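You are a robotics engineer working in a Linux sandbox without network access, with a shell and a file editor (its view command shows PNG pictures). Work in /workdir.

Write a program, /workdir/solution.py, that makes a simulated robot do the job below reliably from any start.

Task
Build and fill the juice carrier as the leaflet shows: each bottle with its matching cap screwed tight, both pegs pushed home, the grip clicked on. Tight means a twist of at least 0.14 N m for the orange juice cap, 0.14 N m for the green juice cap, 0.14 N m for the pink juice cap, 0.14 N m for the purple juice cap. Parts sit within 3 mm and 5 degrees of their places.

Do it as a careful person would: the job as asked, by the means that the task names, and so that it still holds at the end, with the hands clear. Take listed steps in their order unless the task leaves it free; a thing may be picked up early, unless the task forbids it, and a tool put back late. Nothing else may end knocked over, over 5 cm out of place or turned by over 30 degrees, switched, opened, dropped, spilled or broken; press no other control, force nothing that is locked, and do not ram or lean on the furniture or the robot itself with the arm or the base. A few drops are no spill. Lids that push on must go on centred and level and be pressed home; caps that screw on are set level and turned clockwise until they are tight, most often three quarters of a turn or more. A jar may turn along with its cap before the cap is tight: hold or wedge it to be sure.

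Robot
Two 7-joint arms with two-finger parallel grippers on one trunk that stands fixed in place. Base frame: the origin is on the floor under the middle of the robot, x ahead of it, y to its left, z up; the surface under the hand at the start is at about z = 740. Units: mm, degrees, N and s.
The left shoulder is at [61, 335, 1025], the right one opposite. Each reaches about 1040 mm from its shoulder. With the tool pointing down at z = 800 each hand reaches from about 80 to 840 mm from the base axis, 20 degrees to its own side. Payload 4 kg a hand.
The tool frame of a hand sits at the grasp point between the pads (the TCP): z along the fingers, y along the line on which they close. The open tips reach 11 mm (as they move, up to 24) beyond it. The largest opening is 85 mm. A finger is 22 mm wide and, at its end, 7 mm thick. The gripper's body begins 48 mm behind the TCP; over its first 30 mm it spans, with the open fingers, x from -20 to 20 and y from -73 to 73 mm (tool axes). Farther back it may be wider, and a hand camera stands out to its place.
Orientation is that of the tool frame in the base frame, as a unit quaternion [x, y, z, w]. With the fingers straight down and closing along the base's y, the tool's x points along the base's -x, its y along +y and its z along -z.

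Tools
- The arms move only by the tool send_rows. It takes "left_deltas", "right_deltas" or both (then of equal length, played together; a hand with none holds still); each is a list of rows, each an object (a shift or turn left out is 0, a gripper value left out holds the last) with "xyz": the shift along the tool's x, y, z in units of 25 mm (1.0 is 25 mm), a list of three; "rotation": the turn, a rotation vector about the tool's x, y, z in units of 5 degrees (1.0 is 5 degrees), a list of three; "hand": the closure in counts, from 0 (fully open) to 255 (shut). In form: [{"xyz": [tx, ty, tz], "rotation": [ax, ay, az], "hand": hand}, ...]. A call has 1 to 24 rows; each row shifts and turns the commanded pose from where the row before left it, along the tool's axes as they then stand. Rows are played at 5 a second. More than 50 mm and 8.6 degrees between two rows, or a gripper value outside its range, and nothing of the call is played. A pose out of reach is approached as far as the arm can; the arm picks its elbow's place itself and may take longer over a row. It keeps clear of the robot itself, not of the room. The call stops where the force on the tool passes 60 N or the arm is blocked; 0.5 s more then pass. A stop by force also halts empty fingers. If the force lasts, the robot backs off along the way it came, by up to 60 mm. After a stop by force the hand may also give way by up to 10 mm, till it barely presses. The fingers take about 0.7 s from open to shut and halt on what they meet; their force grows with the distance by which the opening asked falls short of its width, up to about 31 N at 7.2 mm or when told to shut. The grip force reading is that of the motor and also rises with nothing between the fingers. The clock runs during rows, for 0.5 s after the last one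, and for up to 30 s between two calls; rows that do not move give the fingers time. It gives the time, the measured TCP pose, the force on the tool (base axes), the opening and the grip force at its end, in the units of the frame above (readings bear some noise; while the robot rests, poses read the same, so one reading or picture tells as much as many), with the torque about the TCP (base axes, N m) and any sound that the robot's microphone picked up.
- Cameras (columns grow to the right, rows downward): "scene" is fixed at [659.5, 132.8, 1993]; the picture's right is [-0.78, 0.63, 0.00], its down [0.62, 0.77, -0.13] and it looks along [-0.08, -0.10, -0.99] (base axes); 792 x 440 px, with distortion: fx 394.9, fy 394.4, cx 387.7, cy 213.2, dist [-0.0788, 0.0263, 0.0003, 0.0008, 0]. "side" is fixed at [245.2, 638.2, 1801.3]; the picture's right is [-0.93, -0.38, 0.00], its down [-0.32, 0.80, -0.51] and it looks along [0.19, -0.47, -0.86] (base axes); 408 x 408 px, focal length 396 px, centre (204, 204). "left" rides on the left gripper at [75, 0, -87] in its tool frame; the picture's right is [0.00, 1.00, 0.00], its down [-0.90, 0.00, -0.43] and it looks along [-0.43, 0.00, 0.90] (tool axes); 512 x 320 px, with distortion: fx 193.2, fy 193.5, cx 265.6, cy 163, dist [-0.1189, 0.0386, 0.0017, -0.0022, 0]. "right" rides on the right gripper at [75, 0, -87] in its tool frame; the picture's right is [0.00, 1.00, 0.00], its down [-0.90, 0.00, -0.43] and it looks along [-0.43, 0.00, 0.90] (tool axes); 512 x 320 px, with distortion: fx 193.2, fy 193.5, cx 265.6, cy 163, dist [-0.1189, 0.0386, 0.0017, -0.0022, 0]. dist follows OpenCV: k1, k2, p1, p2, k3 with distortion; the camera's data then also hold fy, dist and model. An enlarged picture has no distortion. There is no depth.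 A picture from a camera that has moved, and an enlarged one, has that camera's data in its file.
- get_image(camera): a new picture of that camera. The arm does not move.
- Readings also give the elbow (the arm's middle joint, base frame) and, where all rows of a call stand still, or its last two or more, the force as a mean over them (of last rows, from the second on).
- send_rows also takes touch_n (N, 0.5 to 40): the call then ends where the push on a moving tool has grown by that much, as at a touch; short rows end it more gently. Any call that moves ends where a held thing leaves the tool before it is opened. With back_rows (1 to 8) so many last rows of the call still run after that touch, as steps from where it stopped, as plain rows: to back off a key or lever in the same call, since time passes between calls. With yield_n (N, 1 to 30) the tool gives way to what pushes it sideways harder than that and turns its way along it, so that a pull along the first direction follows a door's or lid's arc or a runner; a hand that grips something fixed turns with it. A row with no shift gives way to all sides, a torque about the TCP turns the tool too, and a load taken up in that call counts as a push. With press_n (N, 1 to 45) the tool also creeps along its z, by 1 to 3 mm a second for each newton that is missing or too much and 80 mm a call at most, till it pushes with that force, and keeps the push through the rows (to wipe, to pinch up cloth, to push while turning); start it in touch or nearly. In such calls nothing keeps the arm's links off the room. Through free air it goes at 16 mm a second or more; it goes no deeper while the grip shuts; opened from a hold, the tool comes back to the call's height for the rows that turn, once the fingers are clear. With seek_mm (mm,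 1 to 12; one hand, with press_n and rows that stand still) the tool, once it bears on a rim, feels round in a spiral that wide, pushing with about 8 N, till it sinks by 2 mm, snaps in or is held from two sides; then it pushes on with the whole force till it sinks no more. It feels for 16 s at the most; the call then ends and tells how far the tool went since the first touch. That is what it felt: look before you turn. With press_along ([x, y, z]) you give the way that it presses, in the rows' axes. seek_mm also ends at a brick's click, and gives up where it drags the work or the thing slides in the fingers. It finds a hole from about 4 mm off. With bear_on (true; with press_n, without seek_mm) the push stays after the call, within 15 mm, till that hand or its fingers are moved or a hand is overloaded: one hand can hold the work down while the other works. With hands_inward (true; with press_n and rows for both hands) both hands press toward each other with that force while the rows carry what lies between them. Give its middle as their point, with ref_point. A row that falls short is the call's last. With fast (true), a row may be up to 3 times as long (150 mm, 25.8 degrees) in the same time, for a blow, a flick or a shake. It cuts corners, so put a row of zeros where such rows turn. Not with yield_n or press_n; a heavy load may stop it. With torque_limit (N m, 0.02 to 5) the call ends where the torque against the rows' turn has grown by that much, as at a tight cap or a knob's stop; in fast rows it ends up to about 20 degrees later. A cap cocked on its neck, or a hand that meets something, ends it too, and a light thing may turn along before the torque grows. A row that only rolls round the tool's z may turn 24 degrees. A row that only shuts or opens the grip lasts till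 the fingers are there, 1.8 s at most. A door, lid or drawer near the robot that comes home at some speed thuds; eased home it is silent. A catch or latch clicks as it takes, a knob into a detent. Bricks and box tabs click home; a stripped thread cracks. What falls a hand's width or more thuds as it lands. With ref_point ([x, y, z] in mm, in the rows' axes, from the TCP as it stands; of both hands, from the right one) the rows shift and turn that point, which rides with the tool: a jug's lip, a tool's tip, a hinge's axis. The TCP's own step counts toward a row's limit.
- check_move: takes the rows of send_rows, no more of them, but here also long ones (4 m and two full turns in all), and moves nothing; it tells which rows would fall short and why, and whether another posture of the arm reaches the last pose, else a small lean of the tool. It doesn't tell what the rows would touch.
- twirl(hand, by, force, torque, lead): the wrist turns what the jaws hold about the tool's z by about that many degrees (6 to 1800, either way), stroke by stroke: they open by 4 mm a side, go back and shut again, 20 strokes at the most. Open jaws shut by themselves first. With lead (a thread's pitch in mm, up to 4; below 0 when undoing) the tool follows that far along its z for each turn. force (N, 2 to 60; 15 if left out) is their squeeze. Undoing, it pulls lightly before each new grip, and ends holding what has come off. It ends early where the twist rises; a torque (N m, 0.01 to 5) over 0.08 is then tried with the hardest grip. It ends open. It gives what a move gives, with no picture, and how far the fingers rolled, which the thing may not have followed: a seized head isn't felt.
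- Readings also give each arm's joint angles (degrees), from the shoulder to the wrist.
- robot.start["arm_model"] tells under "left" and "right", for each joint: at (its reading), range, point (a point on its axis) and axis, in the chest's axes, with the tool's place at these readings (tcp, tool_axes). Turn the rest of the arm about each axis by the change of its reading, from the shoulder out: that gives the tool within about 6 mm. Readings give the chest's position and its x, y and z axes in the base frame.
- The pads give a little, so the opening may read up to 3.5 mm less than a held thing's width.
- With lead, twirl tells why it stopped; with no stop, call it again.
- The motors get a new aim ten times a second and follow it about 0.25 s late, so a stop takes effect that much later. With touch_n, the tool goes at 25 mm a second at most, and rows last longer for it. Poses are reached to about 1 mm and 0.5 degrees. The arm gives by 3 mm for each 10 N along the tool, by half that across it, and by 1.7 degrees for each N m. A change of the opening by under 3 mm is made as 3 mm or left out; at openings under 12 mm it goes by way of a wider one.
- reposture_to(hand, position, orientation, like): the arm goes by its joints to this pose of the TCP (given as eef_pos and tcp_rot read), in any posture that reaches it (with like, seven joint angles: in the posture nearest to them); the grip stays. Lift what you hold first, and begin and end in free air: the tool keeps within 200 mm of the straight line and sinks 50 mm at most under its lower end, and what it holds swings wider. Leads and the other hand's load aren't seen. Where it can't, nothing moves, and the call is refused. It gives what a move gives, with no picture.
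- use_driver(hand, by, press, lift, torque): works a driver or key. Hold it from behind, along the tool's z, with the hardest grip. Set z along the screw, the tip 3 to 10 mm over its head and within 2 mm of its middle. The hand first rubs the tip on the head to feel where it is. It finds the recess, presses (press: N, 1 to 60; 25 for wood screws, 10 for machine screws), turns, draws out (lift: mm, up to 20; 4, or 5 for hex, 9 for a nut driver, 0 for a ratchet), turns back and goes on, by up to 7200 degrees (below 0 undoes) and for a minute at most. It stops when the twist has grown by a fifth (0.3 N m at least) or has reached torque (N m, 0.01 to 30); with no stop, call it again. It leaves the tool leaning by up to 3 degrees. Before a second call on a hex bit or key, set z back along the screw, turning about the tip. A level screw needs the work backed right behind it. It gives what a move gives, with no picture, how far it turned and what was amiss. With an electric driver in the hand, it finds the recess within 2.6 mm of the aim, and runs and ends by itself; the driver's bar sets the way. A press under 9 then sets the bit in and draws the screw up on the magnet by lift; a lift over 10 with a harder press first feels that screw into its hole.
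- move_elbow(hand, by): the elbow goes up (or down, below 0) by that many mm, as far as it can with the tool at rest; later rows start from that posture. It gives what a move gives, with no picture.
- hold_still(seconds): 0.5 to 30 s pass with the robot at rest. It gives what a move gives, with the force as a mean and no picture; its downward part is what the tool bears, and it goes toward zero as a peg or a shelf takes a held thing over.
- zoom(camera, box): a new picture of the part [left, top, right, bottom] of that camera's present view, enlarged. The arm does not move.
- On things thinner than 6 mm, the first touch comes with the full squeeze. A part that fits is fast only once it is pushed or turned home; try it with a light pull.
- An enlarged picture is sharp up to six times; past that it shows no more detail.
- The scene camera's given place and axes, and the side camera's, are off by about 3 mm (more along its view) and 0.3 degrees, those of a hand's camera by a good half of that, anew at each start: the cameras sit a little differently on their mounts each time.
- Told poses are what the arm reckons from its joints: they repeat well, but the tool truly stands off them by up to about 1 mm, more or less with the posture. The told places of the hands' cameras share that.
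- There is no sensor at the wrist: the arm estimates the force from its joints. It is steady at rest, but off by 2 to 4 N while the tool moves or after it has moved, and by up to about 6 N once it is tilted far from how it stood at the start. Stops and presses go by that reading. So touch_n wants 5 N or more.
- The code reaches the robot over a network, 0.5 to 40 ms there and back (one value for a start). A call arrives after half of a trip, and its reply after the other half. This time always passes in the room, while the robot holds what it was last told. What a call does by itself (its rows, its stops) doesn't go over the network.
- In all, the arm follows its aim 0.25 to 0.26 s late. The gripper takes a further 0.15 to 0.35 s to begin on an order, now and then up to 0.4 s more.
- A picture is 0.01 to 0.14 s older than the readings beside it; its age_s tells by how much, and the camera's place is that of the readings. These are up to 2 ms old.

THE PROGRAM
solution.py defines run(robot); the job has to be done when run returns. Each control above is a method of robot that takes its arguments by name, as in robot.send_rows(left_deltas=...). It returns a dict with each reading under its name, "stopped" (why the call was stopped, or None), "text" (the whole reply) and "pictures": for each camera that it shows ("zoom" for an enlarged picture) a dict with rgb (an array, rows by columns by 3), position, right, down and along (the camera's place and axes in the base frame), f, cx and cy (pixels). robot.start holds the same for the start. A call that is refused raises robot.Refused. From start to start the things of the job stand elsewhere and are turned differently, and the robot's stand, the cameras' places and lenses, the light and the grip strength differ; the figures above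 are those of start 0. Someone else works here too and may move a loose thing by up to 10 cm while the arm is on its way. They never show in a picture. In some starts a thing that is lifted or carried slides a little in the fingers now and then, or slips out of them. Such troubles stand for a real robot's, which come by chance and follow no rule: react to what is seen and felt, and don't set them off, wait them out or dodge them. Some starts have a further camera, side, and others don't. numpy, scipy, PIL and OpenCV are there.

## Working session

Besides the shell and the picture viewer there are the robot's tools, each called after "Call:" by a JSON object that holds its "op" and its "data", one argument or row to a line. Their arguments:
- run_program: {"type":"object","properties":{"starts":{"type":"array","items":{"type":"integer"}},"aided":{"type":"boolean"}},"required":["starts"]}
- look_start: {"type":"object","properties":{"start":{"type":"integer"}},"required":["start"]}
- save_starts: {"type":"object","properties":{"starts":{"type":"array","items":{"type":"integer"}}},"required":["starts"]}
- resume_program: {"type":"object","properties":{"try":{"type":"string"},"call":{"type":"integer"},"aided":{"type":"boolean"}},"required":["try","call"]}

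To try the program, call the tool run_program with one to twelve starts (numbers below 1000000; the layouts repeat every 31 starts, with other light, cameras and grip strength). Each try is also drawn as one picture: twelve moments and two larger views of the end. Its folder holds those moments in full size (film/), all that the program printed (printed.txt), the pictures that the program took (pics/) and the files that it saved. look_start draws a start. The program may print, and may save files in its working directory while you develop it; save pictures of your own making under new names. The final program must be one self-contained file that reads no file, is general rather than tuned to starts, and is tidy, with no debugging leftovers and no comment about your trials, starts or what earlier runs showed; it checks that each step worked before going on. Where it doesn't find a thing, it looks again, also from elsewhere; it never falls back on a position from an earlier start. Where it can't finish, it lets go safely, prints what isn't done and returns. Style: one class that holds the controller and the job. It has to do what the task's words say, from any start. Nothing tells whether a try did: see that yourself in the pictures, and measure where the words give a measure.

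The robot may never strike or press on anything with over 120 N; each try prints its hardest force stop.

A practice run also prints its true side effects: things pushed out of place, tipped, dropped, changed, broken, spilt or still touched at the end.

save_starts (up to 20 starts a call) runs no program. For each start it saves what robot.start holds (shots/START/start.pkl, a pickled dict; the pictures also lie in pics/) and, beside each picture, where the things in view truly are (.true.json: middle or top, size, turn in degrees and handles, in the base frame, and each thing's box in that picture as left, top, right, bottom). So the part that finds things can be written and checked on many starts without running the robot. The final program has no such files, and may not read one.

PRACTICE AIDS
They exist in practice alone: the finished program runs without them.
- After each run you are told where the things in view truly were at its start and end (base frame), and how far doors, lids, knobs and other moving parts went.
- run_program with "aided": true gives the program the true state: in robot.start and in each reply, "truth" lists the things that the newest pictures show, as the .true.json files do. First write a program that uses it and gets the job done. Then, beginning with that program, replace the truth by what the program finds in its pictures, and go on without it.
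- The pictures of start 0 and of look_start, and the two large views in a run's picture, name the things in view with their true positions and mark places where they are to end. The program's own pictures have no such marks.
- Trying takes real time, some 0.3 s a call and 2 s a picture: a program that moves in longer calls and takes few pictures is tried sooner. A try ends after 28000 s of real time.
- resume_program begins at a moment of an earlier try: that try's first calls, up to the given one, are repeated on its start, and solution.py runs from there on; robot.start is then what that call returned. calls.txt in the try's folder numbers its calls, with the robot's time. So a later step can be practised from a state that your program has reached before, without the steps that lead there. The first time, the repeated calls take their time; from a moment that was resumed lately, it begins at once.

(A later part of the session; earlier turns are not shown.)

```bash
cd /workdir && sed -n 960,1350p solution.py
```

```text
        return pose

    def gap(self, hand):
        return self.reading[f"{hand}_finger_gap"]

    def force(self, hand):
        return np.array(self.reading[f"{hand}_wrist_force"], float)

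    def reset_aim(self, hand):
        self.aim[hand], self.aim_checks[hand] = self.tool(hand), 1

    def follow(self, hand, poses, gap=None, **options):
        """Moves through the poses. Returns whether the hand got to the last one."""
        for first in range(0, len(poses), 24):
            part = poses[first:first + 24]
            rows = rows_along(self.aim[hand], part)
            if gap is not None:
                rows[0]["hand"] = closure(gap)
            reply = self.call("send_rows", **{f"{hand}_deltas": rows}, **options)
            self.aim[hand] = part[-1]
            ended = reply["stopped"] or (first + 24 < len(poses) and "out of reach" in reply["text"])
            if ended:
                self.reset_aim(hand)
            self.check_hold(hand)
            if ended:
                return False
        error = inv(self.aim[hand]) @ self.tool(hand)
        if norm(place_of(error)) > 4 or norm(rotvec_of(error)) > 2:
            self.reset_aim(hand)
            return False
        if not options and norm(place_of(error)) < 1.5:
            # Rows start from the robot's own aim, which is only known as the mean of where the tool stops.
            self.aim_checks[hand] += 1
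            share = 1 / min(self.aim_checks[hand], 8)
            self.aim[hand] = self.aim[hand] @ frame(share * place_of(error)) @ turn(share * rotvec_of(error))
        return True

    def check_hold(self, hand):
        if self.held[hand] and self.gap(hand) < self.grip_gap[hand] - 3:
            name = self.held[hand][0]
            self.lose(name)
            raise Setback(f"the {name} slipped out of the fingers")

    def slide(self, hand, goal, step=45.0, **options):
        """A straight move that ends at rest."""
        return self.follow(hand, poses_between(hand, self.aim[hand], goal, step) + [goal], **options)

    def slide_both(self, goals, step):
        rows = {f"{hand}_deltas": rows_along(self.aim[hand], poses_between(hand, self.aim[hand], goals[hand], step))
                for hand in SIDE}
        count = max(map(len, rows.values()))
        reply = self.call("send_rows", **{key: some + [{}] * (count - len(some)) for key, some in rows.items()})
        self.aim.update({hand: self.tool(hand) for hand in SIDE} if reply["stopped"] else goals)
        return not reply["stopped"]

    def set_gap(self, hand, gap):
        self.call("send_rows", **{f"{hand}_deltas": [{"hand": closure(gap)}]})

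    # -------------------------------------------------------------- the room

    def pose(self, name):
        for hand, load in self.held.items():
            if load and load[0] == name:
                return self.tool(hand) @ load[1]
        return self.things[name]

    def group(self, name):
        """The things that move as one with the named one."""
        if name == "base":
            return ["base", *self.built]
        return ["rack", *self.racked] if name in ("rack", *self.racked) else [name]

    def note(self, name, pose):
        """Notes where a thing is. What stands in the base, or with it in the rack, goes along."""
        change = pose @ inv(self.things.setdefault(name, pose))
        for other in self.group(name):
            self.things[other] = change @ self.things[other]

    def loads(self):
        return [load[0] for load in self.held.values() if load]

    def is_known(self, name):
        return name in self.things and self.things[name][2, 3] > self.table - 50

    def has_fallen(self, name):
        return self.is_loose(name) and kind_of(name) in PINCH_LINES and self.pose(name)[2, 2] < 0.994

    def is_loose(self, name):
        return name in self.things and name not in ("base", *self.racked, *self.built)

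    def lose(self, name):
        """Notes that a thing is no longer known to be where it was."""
        if name != "base":
            self.astray[name] = self.pose(name)
        self.things.pop(name, None)
        self.built = [other for other in self.built if other != name]
        self.held = {hand: None if load and load[0] == name else load for hand, load in self.held.items()}

    def doubt(self, name):
        """Has a loose thing searched for anew, as it may have been knocked over."""
        if self.is_loose(name):
            self.lose(name)

    def bodies(self, *skipped):
        """Model and pose of everything in the room and in the hands, but for the named things."""
        return [(model_of(name), self.pose(name)) for name in (*self.things, *self.loads()) if name not in skipped]

    def gripper(self, hand):
        return gripper_body(round(self.gap(hand))), self.tool(hand)

    def obstacles(self, *skipped):
        return skins(self.bodies(*skipped))

    def clearance(self, tool, gap, points, load=None):
        """Free distance round the gripper, and round what it holds, at that pose."""
        local = apply(inv(tool), points)
        near = (np.abs(local[:, 0] - 24) < 110) & (np.abs(local[:, 1]) < 105) & (local[:, 2] < 56)
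        result = min(30, lowest_point(tool, gap) - self.table + 8, box_distance(local[near], gripper_boxes(gap)))
        if load:
            model, pose = model_of(load[0]), tool @ load[1]
            result = min(result, box_distance(apply(inv(pose), points), model["bounds"][None]),
                         apply(pose, model["corners"])[:, 2].min() - self.table + 8)
        return result

    def crowding(self, tool, width, opening, points):
        """The cost of coming to that pose with the fingers so far open, and of closing them to the width."""
        free = min(self.clearance(tool @ frame(-back * Z), opening, points) for back in (0, 20, 45, 85))
        return np.inf if free < 0.5 or lowest_point(tool, width) < self.table - 0.5 else 6 * max(0, 1 - free / 8) ** 2

    def route(self, hand, goal, gap):
        """A way to the goal that suits the arm and keeps clear of everything. A load is kept low."""
        start, load = self.aim[hand], self.held[hand]
        points = np.vstack([self.obstacles(load and load[0])[::3], skins([self.gripper(OTHER[hand])])])
        ends = [(self.clearance(pose, gap, points, load), place_of(pose)) for pose in (start, goal)]
        way, floor = (place_of(goal) - place_of(start)) * (1, 1, 0), min(start[2, 3], goal[2, 3])
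        track = np.array([tool_numbers(hand, pose) for pose in poses_between(hand, start, goal, 30)[:-1]])
        if not len(track):
            return [goal, goal]
        arch = np.sin(np.linspace(0, np.pi, len(track) + 2))[1:-1, None]

        def lifted(pose, height):
            return within_reach(hand, frame((height - pose[2, 3]) * Z) @ pose, norm(way) > 250)

        def lowest(pose):
            margin = min(22, *[free - 2 + 0.3 * norm((place - place_of(pose))[:2]) for free, place in ends])
            heights = np.arange(floor if load else pose[2, 3], 1300, 15)
            return next((z for z in heights if self.clearance(lifted(pose, z), gap, points, load) >= margin), 1300)

        def option(bow, righting):
            """Cost and corners of a way that bows aside, and on which the tool's lean lessens by that share."""
            numbers = track + arch * (bow * np.r_[np.cross(Z, way), 0, 0, 0] - righting * track * (0, 0, 0, 1, 1, 0))
            poses = [tool_pose(row) for row in numbers]
            heights = np.array([start[2, 3], *[lowest(pose) for pose in poses], goal[2, 3]])
            heights[1:-1] = np.max([heights[:-2], heights[1:-1], heights[2:]], 0)
            heights = np.minimum(np.maximum.accumulate(heights), np.maximum.accumulate(heights[::-1])[::-1])[1:-1]
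            first, last = [within_reach(hand, frame(max(0, z - pose[2, 3]) * Z) @ pose)
                           for pose, z in ((start, heights[0]), (goal, heights[-1]))]
            corners = [first, first, *[lifted(pose, z) for pose, z in zip(poses, heights)], last, last, goal, goal]
            worst = min(30, max(strain(hand, pose) for pose in corners))
            cost = (heights.mean() - floor) * (1 if load else 0.2) + 5 * max(0, heights.max() - 1150)
            return cost + 25 * max(0, worst - 2), corners

        least, corners = np.inf, None
        bows = (0, 0.2, -0.2, 0.4, -0.4, 0.6, -0.6) if norm(way) > 150 else (0,)
        rightings = (0,) if is_level(start) or is_level(goal) else (0, 1)
        ways = [(60 * abs(bow) + 30 * righting, bow, righting) for bow in bows for righting in rightings]
        for extra, bow, righting in sorted(ways):
            cost, found = option(bow, righting) if extra < least else (np.inf, None)
            if cost + extra < least:
                least, corners = cost + extra, found
        return sum([poses_between(hand, a, b) for a, b in zip([start, *corners], corners)], [])

    def travel(self, hand, goal, gap=None):
        """Goes to the goal round everything. Where the arm falls short, it tries once more from a fresh posture."""
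        if hand not in self.at_work:
            self.at_work.append(hand)
        for fresh in (False, True):
            if fresh:
                self.unwind(hand)
            if self.follow(hand, self.route(hand, goal, max(self.gap(hand), gap or 0)), gap):
                return
            if self.reading["stopped"]:
                break
            if norm(place_of(goal - self.aim[hand])) < 12 and self.slide(hand, goal):
                return
            if is_level(goal):
                break
        raise Setback(f"the {hand} hand did not get to its goal")

    def reposture(self, hand, goal):
        """Goes by the joints to a pose in free air, or near it, and so ends with the elbow up and the wrist unwound."""
        for shift in ((0, 0, 0), (0, 0, 60), (0, 100, 0), (80, 0, 0), (-80, 60, 30), (0, 220, 60), (60, -100, 100)):
            near = within_reach(hand, frame(np.multiply(shift, (1, SIDE[hand], 1))) @ goal)
            try:
                self.call("reposture_to", hand=hand, like=posture(hand, near).tolist(),
                          position=place_of(near).tolist(),
                          orientation=Rotation.from_matrix(near[:3, :3]).as_quat().tolist())
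            except self.robot.Refused:
                continue
            self.reset_aim(hand)
            self.check_hold(hand)
            return
        raise Setback(f"the {hand} arm finds no way into another posture")

    def raised(self, hand, pose):
        return within_reach(hand, frame(((1140 if self.held[hand] else 1090) - pose[2, 3]) * Z) @ pose, True)

    def unwind(self, hand):
        """Rises into free air and ends there in an easy posture, with the tool pointing down."""
        self.slide(hand, self.raised(hand, self.aim[hand]))
        x, y, z = place_of(self.aim[hand])
        self.reposture(hand, self.raised(hand, upright_tool(hand, (max(x, 300), y, z))))

    def prepare(self, hand, goal):
        """Brings the arm into a posture from which plain moves lead to the goal."""
        joints, best = np.array(self.reading[f"{hand}_joint angles"]), posture(hand, self.tool(hand))
        if joints[1] < 0 or np.abs(joints - best).max() > 100 or is_level(self.aim[hand]):
            self.unwind(hand)
        if is_level(goal):
            self.travel(hand, self.raised(hand, upright_tool(hand, place_of(goal) - 100 * goal[:3, 2])))
            self.reposture(hand, self.raised(hand, goal))

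    def reach(self, hand, goal, gap=85):
        """Takes the empty hand to a pose, with the other one out of the way."""
        self.park(OTHER[hand])
        self.prepare(hand, goal)
        self.travel(hand, within_reach(hand, goal), gap)

    def park(self, hand):
        """Takes the hand out to its own side, out of the other's way and out of the pictures."""
        if hand in self.at_work:
            rest = upright_tool(hand, (260, 730 * SIDE[hand], 1000))
            self.prepare(hand, rest)
            self.travel(hand, rest, None if self.held[hand] else 85)
            self.at_work.remove(hand)

    def park_both(self):
        """The hand that came last leaves first. If it cannot, the other one goes first the next time."""
        self.at_work.reverse()
        for hand in list(self.at_work):
            self.park(hand)

    # -------------------------------------------------------------- looking

    def picture(self, camera, points=None, margin=12.0):
        """A new picture, enlarged to the points with that margin (mm) round them."""
        lens = dict(self.lens[camera])
        if camera in SIDE:
            lens["pose"] = self.tool(camera) @ self.mount[camera]
        size = np.array(lens["rgb"].shape[1::-1])
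        picture = None
        if points is not None:
            uv = project(lens, np.vstack([points + margin * d for d in np.r_[np.eye(3), -np.eye(3)]]))
            low, high = uv.min(0).clip(0, size), uv.max(0).clip(0, size)
            finest = lens["f"] / (3.2 * norm(points.mean(0) - place_of(lens["pose"])))
            half = size / 2 * max(((high - low) / size).max(), finest, 1 / 5)
            if half[0] < 0.45 * size[0]:
                middle = ((low + high) / 2).clip(half, size - half)
                corners = np.r_[middle - half, middle + half].round().astype(int).tolist()
                picture = self.call("zoom", camera=camera, box=corners)["pictures"]["zoom"]
        picture = picture or self.call("get_image", camera=camera)["pictures"][camera]
        if camera not in SIDE:
            return as_view(picture)
        tool, error = self.tool(camera), self.mount_error[camera]
        view = as_view(picture, np.eye(4) if error is None else tool @ error @ inv(tool))
        view["covers"] = [(gripper_body(round(self.gap(camera)), 16), tool), self.gripper(OTHER[camera])]
        return view

    def vantage(self, hand, points, worth, subject=None, later=()):
        """The pose from which that hand's camera best sees the points. worth rates (0 to 1) the directions to it.

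        The pose leaves room for the other hand to turn, where it is and at the later poses.
        """
        middle, other = points.mean(0), OTHER[hand]
        covers, busy = [*self.bodies(subject), self.gripper(other)], [self.aim[other], *later]
        swept = [(self.gripper(other)[0], pose @ frame(yaw=yaw)) for pose in busy for yaw in range(0, 360, 60)]
        obstacles, best = skins([*self.bodies(), *swept])[::3], (np.inf, None)
        tools = [frame(middle) @ sight for sight in SIGHTS]
        eyes = [place_of(tool @ self.mount[hand]) for tool in tools]
        costs = [strain(hand, tool) + 15 * (1 - worth(unit(eye - middle))) for tool, eye in zip(tools, eyes)]
        for cost, tool, eye in sorted(zip(costs, tools, eyes), key=rank):
            if cost >= best[0]:
                break
            way = poses_between(hand, self.aim[hand], tool)
            pairs = [(tool, pose) for pose in later] + [(pose, busy[0]) for pose in (frame(80 * Z) @ tool, *way[::-3])]
            if (all(arms_apart({hand: own, other: pose}) > 230 for own, pose in pairs)
                    and self.clearance(tool, 85, obstacles) >= 25):
                cost += 15 * (1 - unhidden(points, eye, covers).mean()) + len(way) / 10
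                best = min(best, (cost, tool), key=rank)
        return best[1]

    def overview(self):
        """A sharp view of the whole table, pieced together from enlarged pictures of the scene camera."""
        self.park_both()
        whole = self.picture("scene")
        size = np.array(whole["rgb"].shape[1::-1])
        tile = size * min(1, 1.25 * whole["f"] / (whole["pose"][2, 3] - self.table))
        uv = project(whole, box(np.arange(300, 1000, 25), np.arange(-680, 700, 25), (self.table, self.table + 80)))
        uv = uv[(uv > 0).all(1) & (uv < size).all(1)]
        low, high = np.minimum(uv.min(0), size - tile), np.maximum(uv.max(0) - tile, 0)
        counts = np.ceil((high - low).clip(0) / (0.92 * tile)).astype(int) + 1
        for corner in itertools.product(*[np.linspace(low[k], high[k], counts[k]) for k in (0, 1)]):
            inside = ((uv > corner) & (uv < corner + tile)).all(1)
            left, top, right, bottom = corners = np.r_[corner, corner + tile].astype(int).tolist()
            tones = whole["tones"][top:bottom, left:right]
            if inside.any() and (corner not in self.tiles or norm(tones - self.tiles[corner][0], axis=2).max() > 0.2):
                self.tiles[corner] = tones, as_view(self.call("zoom", camera="scene", box=corners)["pictures"]["zoom"])
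        view = top_view([whole, *[view for _, view in self.tiles.values()]], (200, -800), (1250, 800), self.table, 1.25)
        return view if self.scene_error is None else {**view, "pose": self.scene_error @ view["pose"]}

    def find(self, view, name, least, anywhere=True):
        """Looks for a thing where it was, or anywhere in the picture. Returns whether it was found with that merit."""
        old, group = self.things.get(name), self.group(name)
        parts = [(model_of(other), paint_of(other), np.eye(4) if other == name else inv(old) @ self.things[other])
                 for other in group]
        rest = {**view, "vacant": view["vacant"].copy()}
        for other, pose in self.things.items():
            if other != name and sort_of(other) == sort_of(name):
                blank_out(rest, model_of(other), pose)
        pose, merit = settle(rest, parts, old, old, 8, 3) if self.is_known(name) else (None, -1)
        if anywhere and (pose is None or (abs(old[2, 3] - self.table) < 4 and not self.has_fallen(name))):
            elsewhere = search(rest, parts, frame(self.table * Z), yaws_of(name if len(group) == 1 else "rack"))
            pose, merit = elsewhere if elsewhere[1] > merit + 0.1 else (pose, merit)
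        if merit < max(least, 0.45 if name == "grip" else 0):          # shadows have the grip's colour
            return False
        if old is not None:
            period = SYMMETRY[kind_of(name)]
            pose = about(place_of(pose), frame(yaw=period * round(yaw_of(old @ inv(pose)) / period))) @ pose
        if old is None or norm(place_of(pose) - place_of(old)) > 6 or norm(rotvec_of(inv(old) @ pose)) > 15:
            self.note(name, pose)
        for model, _, place in parts:
            blank_out(view, model, pose @ place)
        return True

    def survey(self, wanted):
        """Finds everything on the table anew, as things may have been moved. The wanted thing has to be found."""
        view = self.overview()
        changed = norm(view["tones"] - (self.top or view)["tones"], axis=2) > 0.2
        self.top = view
        names = [name for name in KIT if name not in (*self.built, *self.racked, *self.astray, *self.loads())]
        for name in [name for name in names if not self.find(view, name, 0.55, anywhere=False)]:
            self.find(view, name, 0.25)
        for name in ("base", "rack", *self.astray, wanted):
            if not self.is_known(name) and name not in self.loads():
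                least = 0.55 if name in self.astray else 0.25
                if not (name in self.astray and self.hunt(name, view, changed) or self.find(view, name, least)):
                    self.look_around(name, least)
                self.astray.pop(name, None)

    def hunt(self, name, top, changed):
        """Searches for a part that may have fallen, however it lies. Returns whether it was found."""
        model, paint = model_of(name), paint_of(name)
        radius = norm(model["bounds"][1] - model["middle"])
        mass = cv2.GaussianBlur(paint_map(top, paint) * (top["vacant"] + changed), (0, 0), radius / 4)
        spots = []
        while len(spots) < 3 and mass.max() > 0.08:
            peak = cv2.minMaxLoc(mass)[3]
            cv2.circle(mass, peak, int(radius + 30), 0, -1)
            spots += filter(in_work_area, [point_under(top, peak, self.table + 20)])
        spots.insert(1, np.r_[apply(self.astray[name], model["middle"])[:2], self.table + 40])
        for spot in spots:
            views = self.views_round(spot, radius + 45)
            for view, other in itertools.product(views, self.things):
                if paint_of(other) == paint:
                    blank_out(view, model_of(other), self.things[other])
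            result = len(views) > 1 and locate(model, paint, views, spot, self.bodies(), self.table)
            if result and result["merit"] > 0.08 * max(result["count"], 100):
                pose = rolled_right(model, views, result["pose"], self.bodies()) if name == "grip" else result["pose"]
                pose = at_rest(model, pose, self.table)
                if name.startswith("green slat") and not reads_upright(views, pose):
                    pose = pose @ about(model["middle"], turn(180 * X))
                self.things[name] = max(same_poses(name, pose), key=lambda pose: pose[2, 2])
                return True
        return False

    def views_round(self, spot, radius):
        """Pictures of a place from three sides, other ones each time, by the hand that is nearer to it."""
        hand, views, rays = "left" if spot[1] > 0 else "right", [], []
        first = unit(np.r_[self.rng.uniform(-0.7, 0.7, 2), 1])

        def worth(ray):
            return np.prod(np.linalg.svd([*rays, ray])[1]) if rays else ray @ first

        self.park(OTHER[hand])
        for _ in range(3):
            tool = self.vantage(hand, spot + ring(radius / 2, 10), worth)
            if tool is not None:
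                self.reach(hand, tool)
                views.append(self.picture(hand, spot[None], radius))
                rays.append(unit(place_of(views[-1]["pose"]) - spot))
        return views
```

```bash
cd /workdir && sed -n 1350,1740p solution.py
```

```text
        return views

    def look_around(self, name, least):
        """Searches for a thing that the scene camera does not show with the hands' cameras."""
        likely = "right" if kind_of(name) in ("cap", "bottle") else "left"
        for hand in (likely, OTHER[likely]):
            for x, y, twist in ((650, 330, 0), (450, 400, 90), (450, 150, -90), (650, 60, 0), (600, 560, 0)):
                self.reach(hand, upright_tool(hand, (x, y * SIDE[hand], 1030), twist))
                view = self.picture(hand)
                for model, pose in self.bodies(*self.group(name)) + view["covers"]:
                    blank_out(view, model, pose, 4)
                if self.find(view, name, least):
                    return
        raise Setback(f"the {name} is nowhere to be seen")

    def corners(self, *names):
        return np.vstack([apply(self.pose(name), model_of(name)["corners"]) for name in names])

    def refine(self, name, views, shift, angle):
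        """Fits a standing thing to pictures, up to about that shift and turn from where it is thought to be."""
        model, near = model_of(name), np.array([shift, shift, 0.7, 0.05, 0.05, angle])
        result = fit_twice(model, self.pose(name), views, near, near * (3, 3, 1, 1, 1, 2),
                           frame(apply(self.pose(name), model["middle"])), self.bodies(name))
        result["share"] = paint_share(views[0], model, paint_of(name), result["pose"], self.bodies(name))
        return result

    def calibrate(self, hand):
        """Finds how the hand's camera sits on its mount, from views of the base from all round."""
        shots, self.mount_error[hand] = [], None
        for twist, height in ((-100, 170), (0, 215), (100, 170)):
            place = place_of(self.pose("base")) + height * Z
            self.reach(hand, upright_tool(hand, place, twist))
            view = self.picture(hand, self.corners("base"))
            rough = self.refine("base", [view], 4, 2)
            result = fit(MODELS["base"], rough["pose"], [view], (1, 1, 1, 0.4, 0.4, 0.4), view["pose"])
            if result["support"] < 0.35:
                raise Setback("the base is not where it should be")
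            shots.append((self.tool(hand), *result["matches"][0]))
        base, camera = self.pose("base"), frame(place_of(self.mount[hand]))

        def unpack(v):
            return moved(np.eye(4), camera, v[:6]), base @ frame(v[6:9], v[9])

        def residuals(v):
            error, pose = unpack(v)
            parts = [np.r_[v[:6], v[8]] / (2, 2, 2, 0.3, 0.3, 0.3, 1)]
            for tool, view, points, uv, normal, weight in shots:
                shown = project({**view, "pose": tool @ error @ inv(tool) @ view["pose"]}, apply(pose, points))
                parts.append(((shown - uv) * normal).sum(1) * np.sqrt(weight))
            return np.concatenate(parts)

        solution = least_squares(residuals, np.zeros(10))
        self.mount_error[hand], self.things["base"] = unpack(solution.x)


    # -------------------------------------------------------------- planning

    def choose(self, name, pose, goals, grasps, rise=20.0, hands=SIDE):
        """Cost, hand, grasp and goal of the best way to take a thing from that pose to one of the goals."""
        points, options = self.obstacles(name), []
        for hand, hold in itertools.product(hands, grasps):
            tool = pose @ hold["pick"]
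            cost = strain(hand, tool)
            if cost < np.inf:
                ready = within_reach(hand, tool @ frame(-85 * Z))
                cost = hold["cost"] + max(cost, strain(hand, frame(25 * Z) @ tool), min(20, strain(hand, ready)) / 2)
            for goal in goals if cost < np.inf else ():
                tool = goal @ hold["pose"]
                options.append((cost + max(strain(hand, tool), strain(hand, frame(rise * Z) @ tool)), hand, hold, goal))
        best, known = (np.inf, None, None, None), {}

        def crowding(tool, width, opening):
            key = tool.tobytes()
            if key not in known:
                known[key] = self.crowding(tool, width, opening, points)
            return known[key]

        for cost, hand, hold, goal in sorted(options, key=rank):
            if cost >= best[0]:
                break
            cost += crowding(pose @ hold["pick"], hold["width"], hold["opening"])
            if cost < best[0]:
                cost += crowding(frame(3 * Z) @ goal @ hold["pose"], hold["width"], min(85, hold["width"] + 8))
            if cost < best[0]:
                best = (cost, hand, hold, goal)
        return best

    def free_places(self, name, hands=SIDE, taken=None):
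        """Poses on the table with room round them, away from the base or from the taken pose, the handiest first."""
        grid = np.array(list(itertools.product(range(330, 760, 25), range(-450, 451, 25))), float)
        taken = place_of(self.pose("base") if taken is None else taken)
        room = np.minimum(cKDTree(self.obstacles(name)[:, :2]).query(grid)[0], norm(grid - taken[:2], axis=1) - 150)
        room -= norm(model_of(name)["corners"][:, :2], axis=1).max()
        here = place_of(self.pose(name))[:2]
        taker = max(hands, key=lambda hand: SIDE[hand] * here[1])
        spans = [norm(grid - SHOULDER[:2] * (1, side), axis=1) for side in (SIDE[taker], np.sign(here[1]))]
        cost = np.abs(spans[0] - 520) + 2 * (spans[1] - 650).clip(0)
        cost += 0.6 * norm(grid - here, axis=1) + 4 * (70 - room).clip(0)
        places = []
        for k in np.argsort(cost):
            if room[k] > 20 and len(places) < 4 and all(norm(grid[k] - other) > 70 for other in places):
                places.append(grid[k])
        return [frame((*place, self.table), yaw) for place in places for yaw in range(0, 360, 30)]

    def plan(self, name, goals, rise, hands=SIDE):
        """Hand, grasp and goal to take a part to one of the goals. An awkward one is first moved to a better place."""
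        kind = kind_of(name)
        cost, *choice = self.choose(name, self.pose(name), goals, GRASPS[kind], rise, hands)
        if cost > 9 and name not in RACK_SLOTS:
            stops = [(self.choose(name, place, goals, GRASPS[kind], rise, hands)[0], place)
                     for place in self.free_places(name, hands) if yaw_of(place) % 360 < SYMMETRY[kind] - 1]
            least = min([later for later, _ in stops], default=np.inf)
            places = [place @ frame(yaw=yaw) for later, place in stops if later <= least + 2
                      for yaw in range(0, 360, SYMMETRY[kind])]
            first, *move = self.choose(name, self.pose(name), places, ROUGH_GRASPS[kind])
            if max(first, least) + 3 < cost:
                self.relocate(name, *move)
                self.survey(name)
                cost, *choice = self.choose(name, self.pose(name), goals, GRASPS[kind], rise, hands)
        if cost == np.inf:
            self.make_room(name)
        return choice

    def way_from(self, name, taken):
        """Cost, hand, grasp and goal of the best way to move a thing away from that pose."""
        return self.choose(name, self.pose(name), self.free_places(name, taken=taken), ROUGH_GRASPS[kind_of(name)])

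    def make_room(self, name):
        """For a part that cannot be gripped: moves its nearest neighbour away or drags it clear. Ends this attempt."""
        skin = apply(self.pose(name), model_of(name)["skin"])
        staying = (name, "base", "rack", "leaflet", "handle", *self.built)
        distances = {other: cKDTree(skin).query(self.corners(other))[0].min() for other in self.things
                     if other not in staying and not self.has_fallen(other)}
        for other in sorted(distances, key=distances.get):
            cost, *move = self.way_from(other, self.pose(name)) if distances[other] < 70 else [np.inf]
            if cost < np.inf:
                self.relocate(other, *move)
                break
        else:
            if self.is_loose(name) and np.ptp(skin[:, 2]) < 55:
                self.drag(name, *self.way_to_drag(name))
        raise Setback(f"there was no room to grip the {name}")

    def way_to_drag(self, name):
        """Hand, pose with the shut fingers on top of a low part, and the shift that takes it into the open."""
        skin, points = apply(self.pose(name), model_of(name)["skin"]), self.obstacles(name)
        top, room, options = skin[skin[:, 2] > skin[:, 2].max() - 2].mean(0), cKDTree(points), []
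        for heading in range(0, 360, 20):
            shift = apply(frame(yaw=heading), 60 * X)
            gaps = [min(40, room.query(skin + share * shift)[0].min()) for share in (0, 0.15, 0.3, 0.6, 1)]
            options.append((np.abs(top + shift - (520, 0, 0))[0] / 3 - gaps[-1] - 3 * min(gaps[1:]), heading, shift))
        shift, options = min(options)[2], []
        for hand, heading, lean, spin in itertools.product(SIDE, range(0, 360, 45), (0, 25, 50), range(0, 360, 60)):
            tool = frame(top, heading) @ turn(lean * Y) @ DOWN @ frame(-20 * Z, spin)
            tool = frame((top[2] - lowest_point(tool, 0)) * Z) @ tool
            options.append((lean / 10 + sum(strain(hand, frame(way) @ tool) for way in (30 * Z, shift)), hand, tool))
        for cost, hand, tool in sorted(options, key=rank):
            stations = [frame(way) @ tool for way in (30 * Z, 0 * Z, shift / 2, shift)]
            if cost < np.inf and min(self.clearance(station, 0, points) for station in stations) > 3:
                return hand, tool, shift
        raise Setback(f"the {name} is out of reach")

    def drag(self, name, hand, tool, shift):
        self.reach(hand, frame(30 * Z) @ tool, 0)
        self.slide(hand, frame(-14 * Z) @ tool, 3, touch_n=6)
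        self.slide(hand, frame(shift - Z) @ self.aim[hand], 5)
        self.doubt(name)
        self.slide(hand, frame(30 * Z) @ self.aim[hand], 10)

    def seats(self, name, *seats):
        """The poses that a part may have in those seats in the base."""
        yaws = range(0, 360, SYMMETRY[kind_of(name)])
        return [self.pose("base") @ seat @ frame(yaw=yaw) for seat in seats for yaw in yaws]

    # -------------------------------------------------------------- picking and placing

    def observe(self, name, views, shift, angle):
        """Notes exactly where pictures show a thing."""
        result = self.refine(name, views, shift, angle)
        loose = self.is_loose(name)
        if result["count"] < 30 and not loose:
            return
        if result["support"] < 0.3 or (loose and result["share"] < 0.25):
            self.doubt(name)
            raise Setback(f"the {name} is not where it was")
        self.note(name, result["pose"])

    def inspect(self, hand, name, tool, shift=4.0, angle=4.0):
        """Looks at a thing from that pose of the hand."""
        self.reach(hand, tool)
        self.observe(name, [self.picture(hand, self.corners(name), 20)], shift, angle)

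    def grip(self, hand, name, hold):
        """Goes in with the open fingers and shuts them on a thing."""
        tool = self.pose(name) @ hold["pick"]
        tool = frame(max(0, self.table + 0.8 - lowest_point(tool, hold["width"])) * Z) @ tool
        self.slide(hand, tool @ frame(-40 * Z), gap=hold["opening"])
        if not self.slide(hand, tool, 10, touch_n=8):
            self.doubt(name)
            raise Setback(f"the fingers met something beside the {name}")
        self.set_gap(hand, 0)
        if not -4 < self.gap(hand) - hold["width"] < hold["slack"]:
            self.set_gap(hand, hold["opening"])
            self.doubt(name)
            raise Setback(f"the fingers missed the {name}")
        along = place_of(inv(self.pose(name) @ hold["pick"]) @ self.tool(hand)) * (1, 0, 1)
        self.held[hand] = name, frame(-along) @ inv(hold["pose"])
        self.grip_gap[hand] = min(self.gap(hand), hold["width"])

    def take(self, hand, name, hold):
        """Looks at a thing from close by, grips it and lifts it."""
        self.inspect(hand, name, self.pose(name) @ hold["pick"] @ frame(-85 * Z))
        self.grip(hand, name, hold)
        way = self.pose(name)[:3, 2] if name in self.racked else Z
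        self.origin, self.racked = self.things.pop(name), [other for other in self.racked if other != name]
        self.slide(hand, frame((30 if name == "handle" else 25) * way) @ self.aim[hand], 10)

    def let_go(self, hand, opening, back=45.0):
        """Opens the fingers and draws them back."""
        name = self.held[hand][0]
        self.things[name] = self.pose(name)
        self.held[hand] = None
        self.set_gap(hand, opening)
        self.slide(hand, within_reach(hand, self.aim[hand] @ frame(-back * Z)), 20)

    def carry(self, hand, goal):
        """Takes the held thing to that pose."""
        tool = goal @ inv(self.held[hand][1])
        if is_level(tool) != is_level(self.aim[hand]):
            self.prepare(hand, tool)
        self.travel(hand, tool)

    def lower(self, hand, goal, step=5.0, touch=6.0):
        """Moves the held thing straight to that pose, or till it touches. Returns how far it is short."""
        tool = goal @ inv(self.held[hand][1])
        way = unit(place_of(tool) - place_of(self.aim[hand]))
        self.slide(hand, tool, step, touch_n=touch)
        return (place_of(tool) - place_of(self.tool(hand))) @ way

    def set_down(self, hand, goal):
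        """Puts the held thing down at that pose."""
        name = self.held[hand][0]
        self.carry(hand, frame(25 * Z) @ goal)
        self.check_load(hand, [self.picture(hand, self.corners(name), 20)])
        self.carry(hand, frame(22 * Z) @ goal)
        self.lower(hand, frame(-1.5 * Z) @ goal)
        self.let_go(hand, self.gap(hand) + (10 if name in RACK_SLOTS else 24))
        self.things[name] = goal

    def put_aside(self, hand):
        """Stands the held thing on a free place, or else puts it back where it was."""
        (name, held), points = self.held[hand], self.obstacles(self.held[hand][0])
        places = [] if name in ("base", "handle") else self.free_places(name, [hand])
        costs = [strain(hand, place @ inv(held)) for place in places]
        costs = [cost + self.crowding(frame(3 * Z) @ place @ inv(held), self.gap(hand), self.gap(hand), points)
                 if cost < 30 else cost for cost, place in zip(costs, places)]
        self.set_down(hand, [*places, self.origin][np.argmin([*costs, 30])])

    def relocate(self, name, hand, hold, goal):
        if hand is None:
            raise Setback(f"there is no way to move the {name}")
        self.take(hand, name, hold)
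        self.set_down(hand, goal)

    def check_load(self, hand, views):
        """Fits the held thing to pictures: it may have slid or swung between the pads."""
        name, axes = self.held[hand][0], self.tool(hand) @ frame(16 * Z)
        near = (0.3, 0.4, 1.2, 0.4, 0.8, 0.4) if len(views) == 1 else (2, 0.5, 2, 0.5, 2, 0.5)
        far = (4, 0.5, 5, 0.5, 6, 0.5)
        result = fit_twice(model_of(name), self.pose(name), views, near, far, axes, self.bodies(name))
        self.held[hand] = (name, inv(self.tool(hand)) @ result["pose"])

    def side_view(self, hand, host, *names):
        """A picture of things by that hand's camera, made to agree with what is known of the host's pose."""
        view, model = self.picture(hand, self.corners(host, *names), 5), model_of(host)
        result = fit(model, self.pose(host), [view], (1.2, 1.2, 1.2, 0.1, 0.1, 0.1),
                     frame(apply(self.pose(host), model["middle"])), self.bodies(host))
        if result["support"] > 0.4:
            view = {**view, "pose": self.pose(host) @ inv(result["pose"]) @ view["pose"]}
        return view

    def watch(self, hand, name, later):
        """Takes the free hand to where it sees the other's load from the side. Returns whether it got there."""
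        points, across = apply(self.pose(name), model_of(name)["edges"][:, 0]), self.aim[OTHER[hand]][:3, 1]
        post = self.vantage(hand, points[::len(points) // 50], lambda ray: abs(ray @ across), name, later)
        if post is not None:
            with contextlib.suppress(Setback):
                self.prepare(hand, post)
                self.travel(hand, post, 85)
                return True
        self.park(hand)
        return False

    def line_up(self, hand, hosts, place, seat):
        """Carries the held part to a place before its seat, both relative to the last host. Both hands look at them."""
        (name, held), other = self.held[hand], OTHER[hand]
        self.carry(hand, self.pose(hosts[-1]) @ place)
        seated = self.pose(hosts[-1]) @ seat @ inv(held)
        watched = self.watch(other, name, [seated, seated @ frame(-70 * Z)])
        for _ in range(3):
            self.carry(hand, self.pose(hosts[-1]) @ place)
            views = [self.picture(hand, self.corners(name, *hosts), 3)]
            for host in hosts:
                self.observe(host, views, 1.5, 1.5)
            self.check_load(hand, [*views, self.side_view(other, hosts[0], name)] if watched else views)
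            error = inv(self.pose(hosts[-1]) @ place) @ self.pose(name)
            if norm(place_of(error)) < 7 and norm(rotvec_of(error)) < 4:
                return

    def ease_in(self, hand, start, depth, radius):
        """Lowers the held part from that pose in small circles, so that it finds the edges of its opening."""
        back = inv(self.held[hand][1])
        self.slide(hand, start @ back, 15)
        poses = []
        for k, share in enumerate(np.linspace(0, 1, 2 * int(depth) + 1)[1:]):
            out = radius * min(1, 3 * np.sin(np.pi * share))
            poses.append(start @ frame((out * np.cos(1.25 * k), out * np.sin(1.25 * k), -depth * share)) @ back)
        return self.follow(hand, poses, touch_n=8)

    def feed(self, hand, goal, mouths):
        """Lowers the held part into its seat, circling at the heights of the mouths and wherever it catches."""
        name, mouths, catches = self.held[hand][0], list(mouths), 0
        while catches < 3:
            if mouths:
                start = goal @ frame((mouths.pop(0) + 2) * Z)
                free = self.pose(name)[2, 3] < start[2, 3] + 8 or self.lower(hand, start) < 2
                free = free and self.ease_in(hand, start, min(7, start[2, 3] - goal[2, 3]), 1 + 0.6 * catches)
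            else:
                free = self.lower(hand, goal @ frame(-1 * Z)) < 4
                if free:
                    return True
            if not free:
                catches += 1
                mouths.insert(0, self.pose(name)[2, 3] - goal[2, 3] + 3)
        return False

    def misfit(self, hand, name, seat):
        """Looks at a part in the carrier and notes its pose. Returns that pose relative to its seat."""
        views = [self.picture(hand, self.corners("base", name), 5)]
        self.observe("base", views, 3, 2)
        self.things[name] = self.pose("base") @ seat
        if norm(place_of(self.aim[OTHER[hand]]) - place_of(self.pose(name))) < 400:
            views.append(self.side_view(OTHER[hand], "base", name))
        result = fit_twice(model_of(name), self.pose(name), views, (1.5, 1.5, 1.5, 1, 1, 2), (6, 3, 6, 2, 2, 4),
                           others=self.bodies(name))
        result["share"] = paint_share(views[0], model_of(name), paint_of(name), result["pose"], self.bodies(name))
        if result["support"] < 0.25 or result["share"] < 0.12:
            self.lose(name)
            raise Setback(f"the {name} is not in the carrier")
        self.things[name] = result["pose"]
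        return inv(self.pose("base") @ seat) @ result["pose"]

    def confirm(self, hand, name, seat):
        """Counts a part as built if it is seen to sit in its seat."""
        error = self.misfit(hand, name, seat)
        if norm(place_of(error)) > 5 or norm(rotvec_of(error)) > 6:
            raise Setback(f"the {name} does not sit right")
        self.things[name] = self.pose("base") @ seat
        self.built.append(name)

    # -------------------------------------------------------------- fallen parts

    def resting(self, name, pose):
        """The part turned like that pose, on the table over the origin."""
        pose = frame(-place_of(pose)) @ pose
        return frame((self.table - apply(pose, model_of(name)["corners"])[:, 2].min()) * Z) @ pose

    def pinches_for(self, name, *poses):
        """The holds in which the hand comes from above when the part has any of these poses."""
        return [hold for hold in pinches(kind_of(name)) if all(from_above(pose, hold, self.table) for pose in poses)]

    def way_to_rest(self, name, rest, later):
        """Cost, hand, grasp, goal and start of the best way to lay a fallen part down in that way on a free place.

        The place is one from which the part can well be turned on, into one of the later rests.
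        """
        goals = [place @ frame(-self.table * Z) @ rest for place in self.free_places(name)]
        holds = [(extra + hold["cost"], inv(rest) @ pose @ hold["pose"]) for extra, other in later
                 for pose in same_poses(name, rest) for hold in self.pinches_for(name, other, pose)]
        holds = sorted(holds, key=rank)[:40]
        costs = [min([cost + strain(hand, goal @ tool) for cost, tool in holds for hand in SIDE], default=0)
                 for goal in goals]
        goals = [goal for goal, cost in zip(goals, costs) if cost <= min(costs) + 4]
        options = [(*self.choose(name, pose, goals, self.pinches_for(name, rest, pose)), pose)
                   for pose in same_poses(name, self.pose(name))]
        return min(options, key=rank)

    def turn_up(self, name):
        """Stands a fallen part upright, with one hand or from hand to hand; or else lays it down so that it can be."""
        pose, upright = self.pose(name), [(0, frame(self.table * Z))]
        sides = [(25, self.resting(name, turn(rotvec))) for rotvec in SIDE_TURNS.get(kind_of(name), [])]
```

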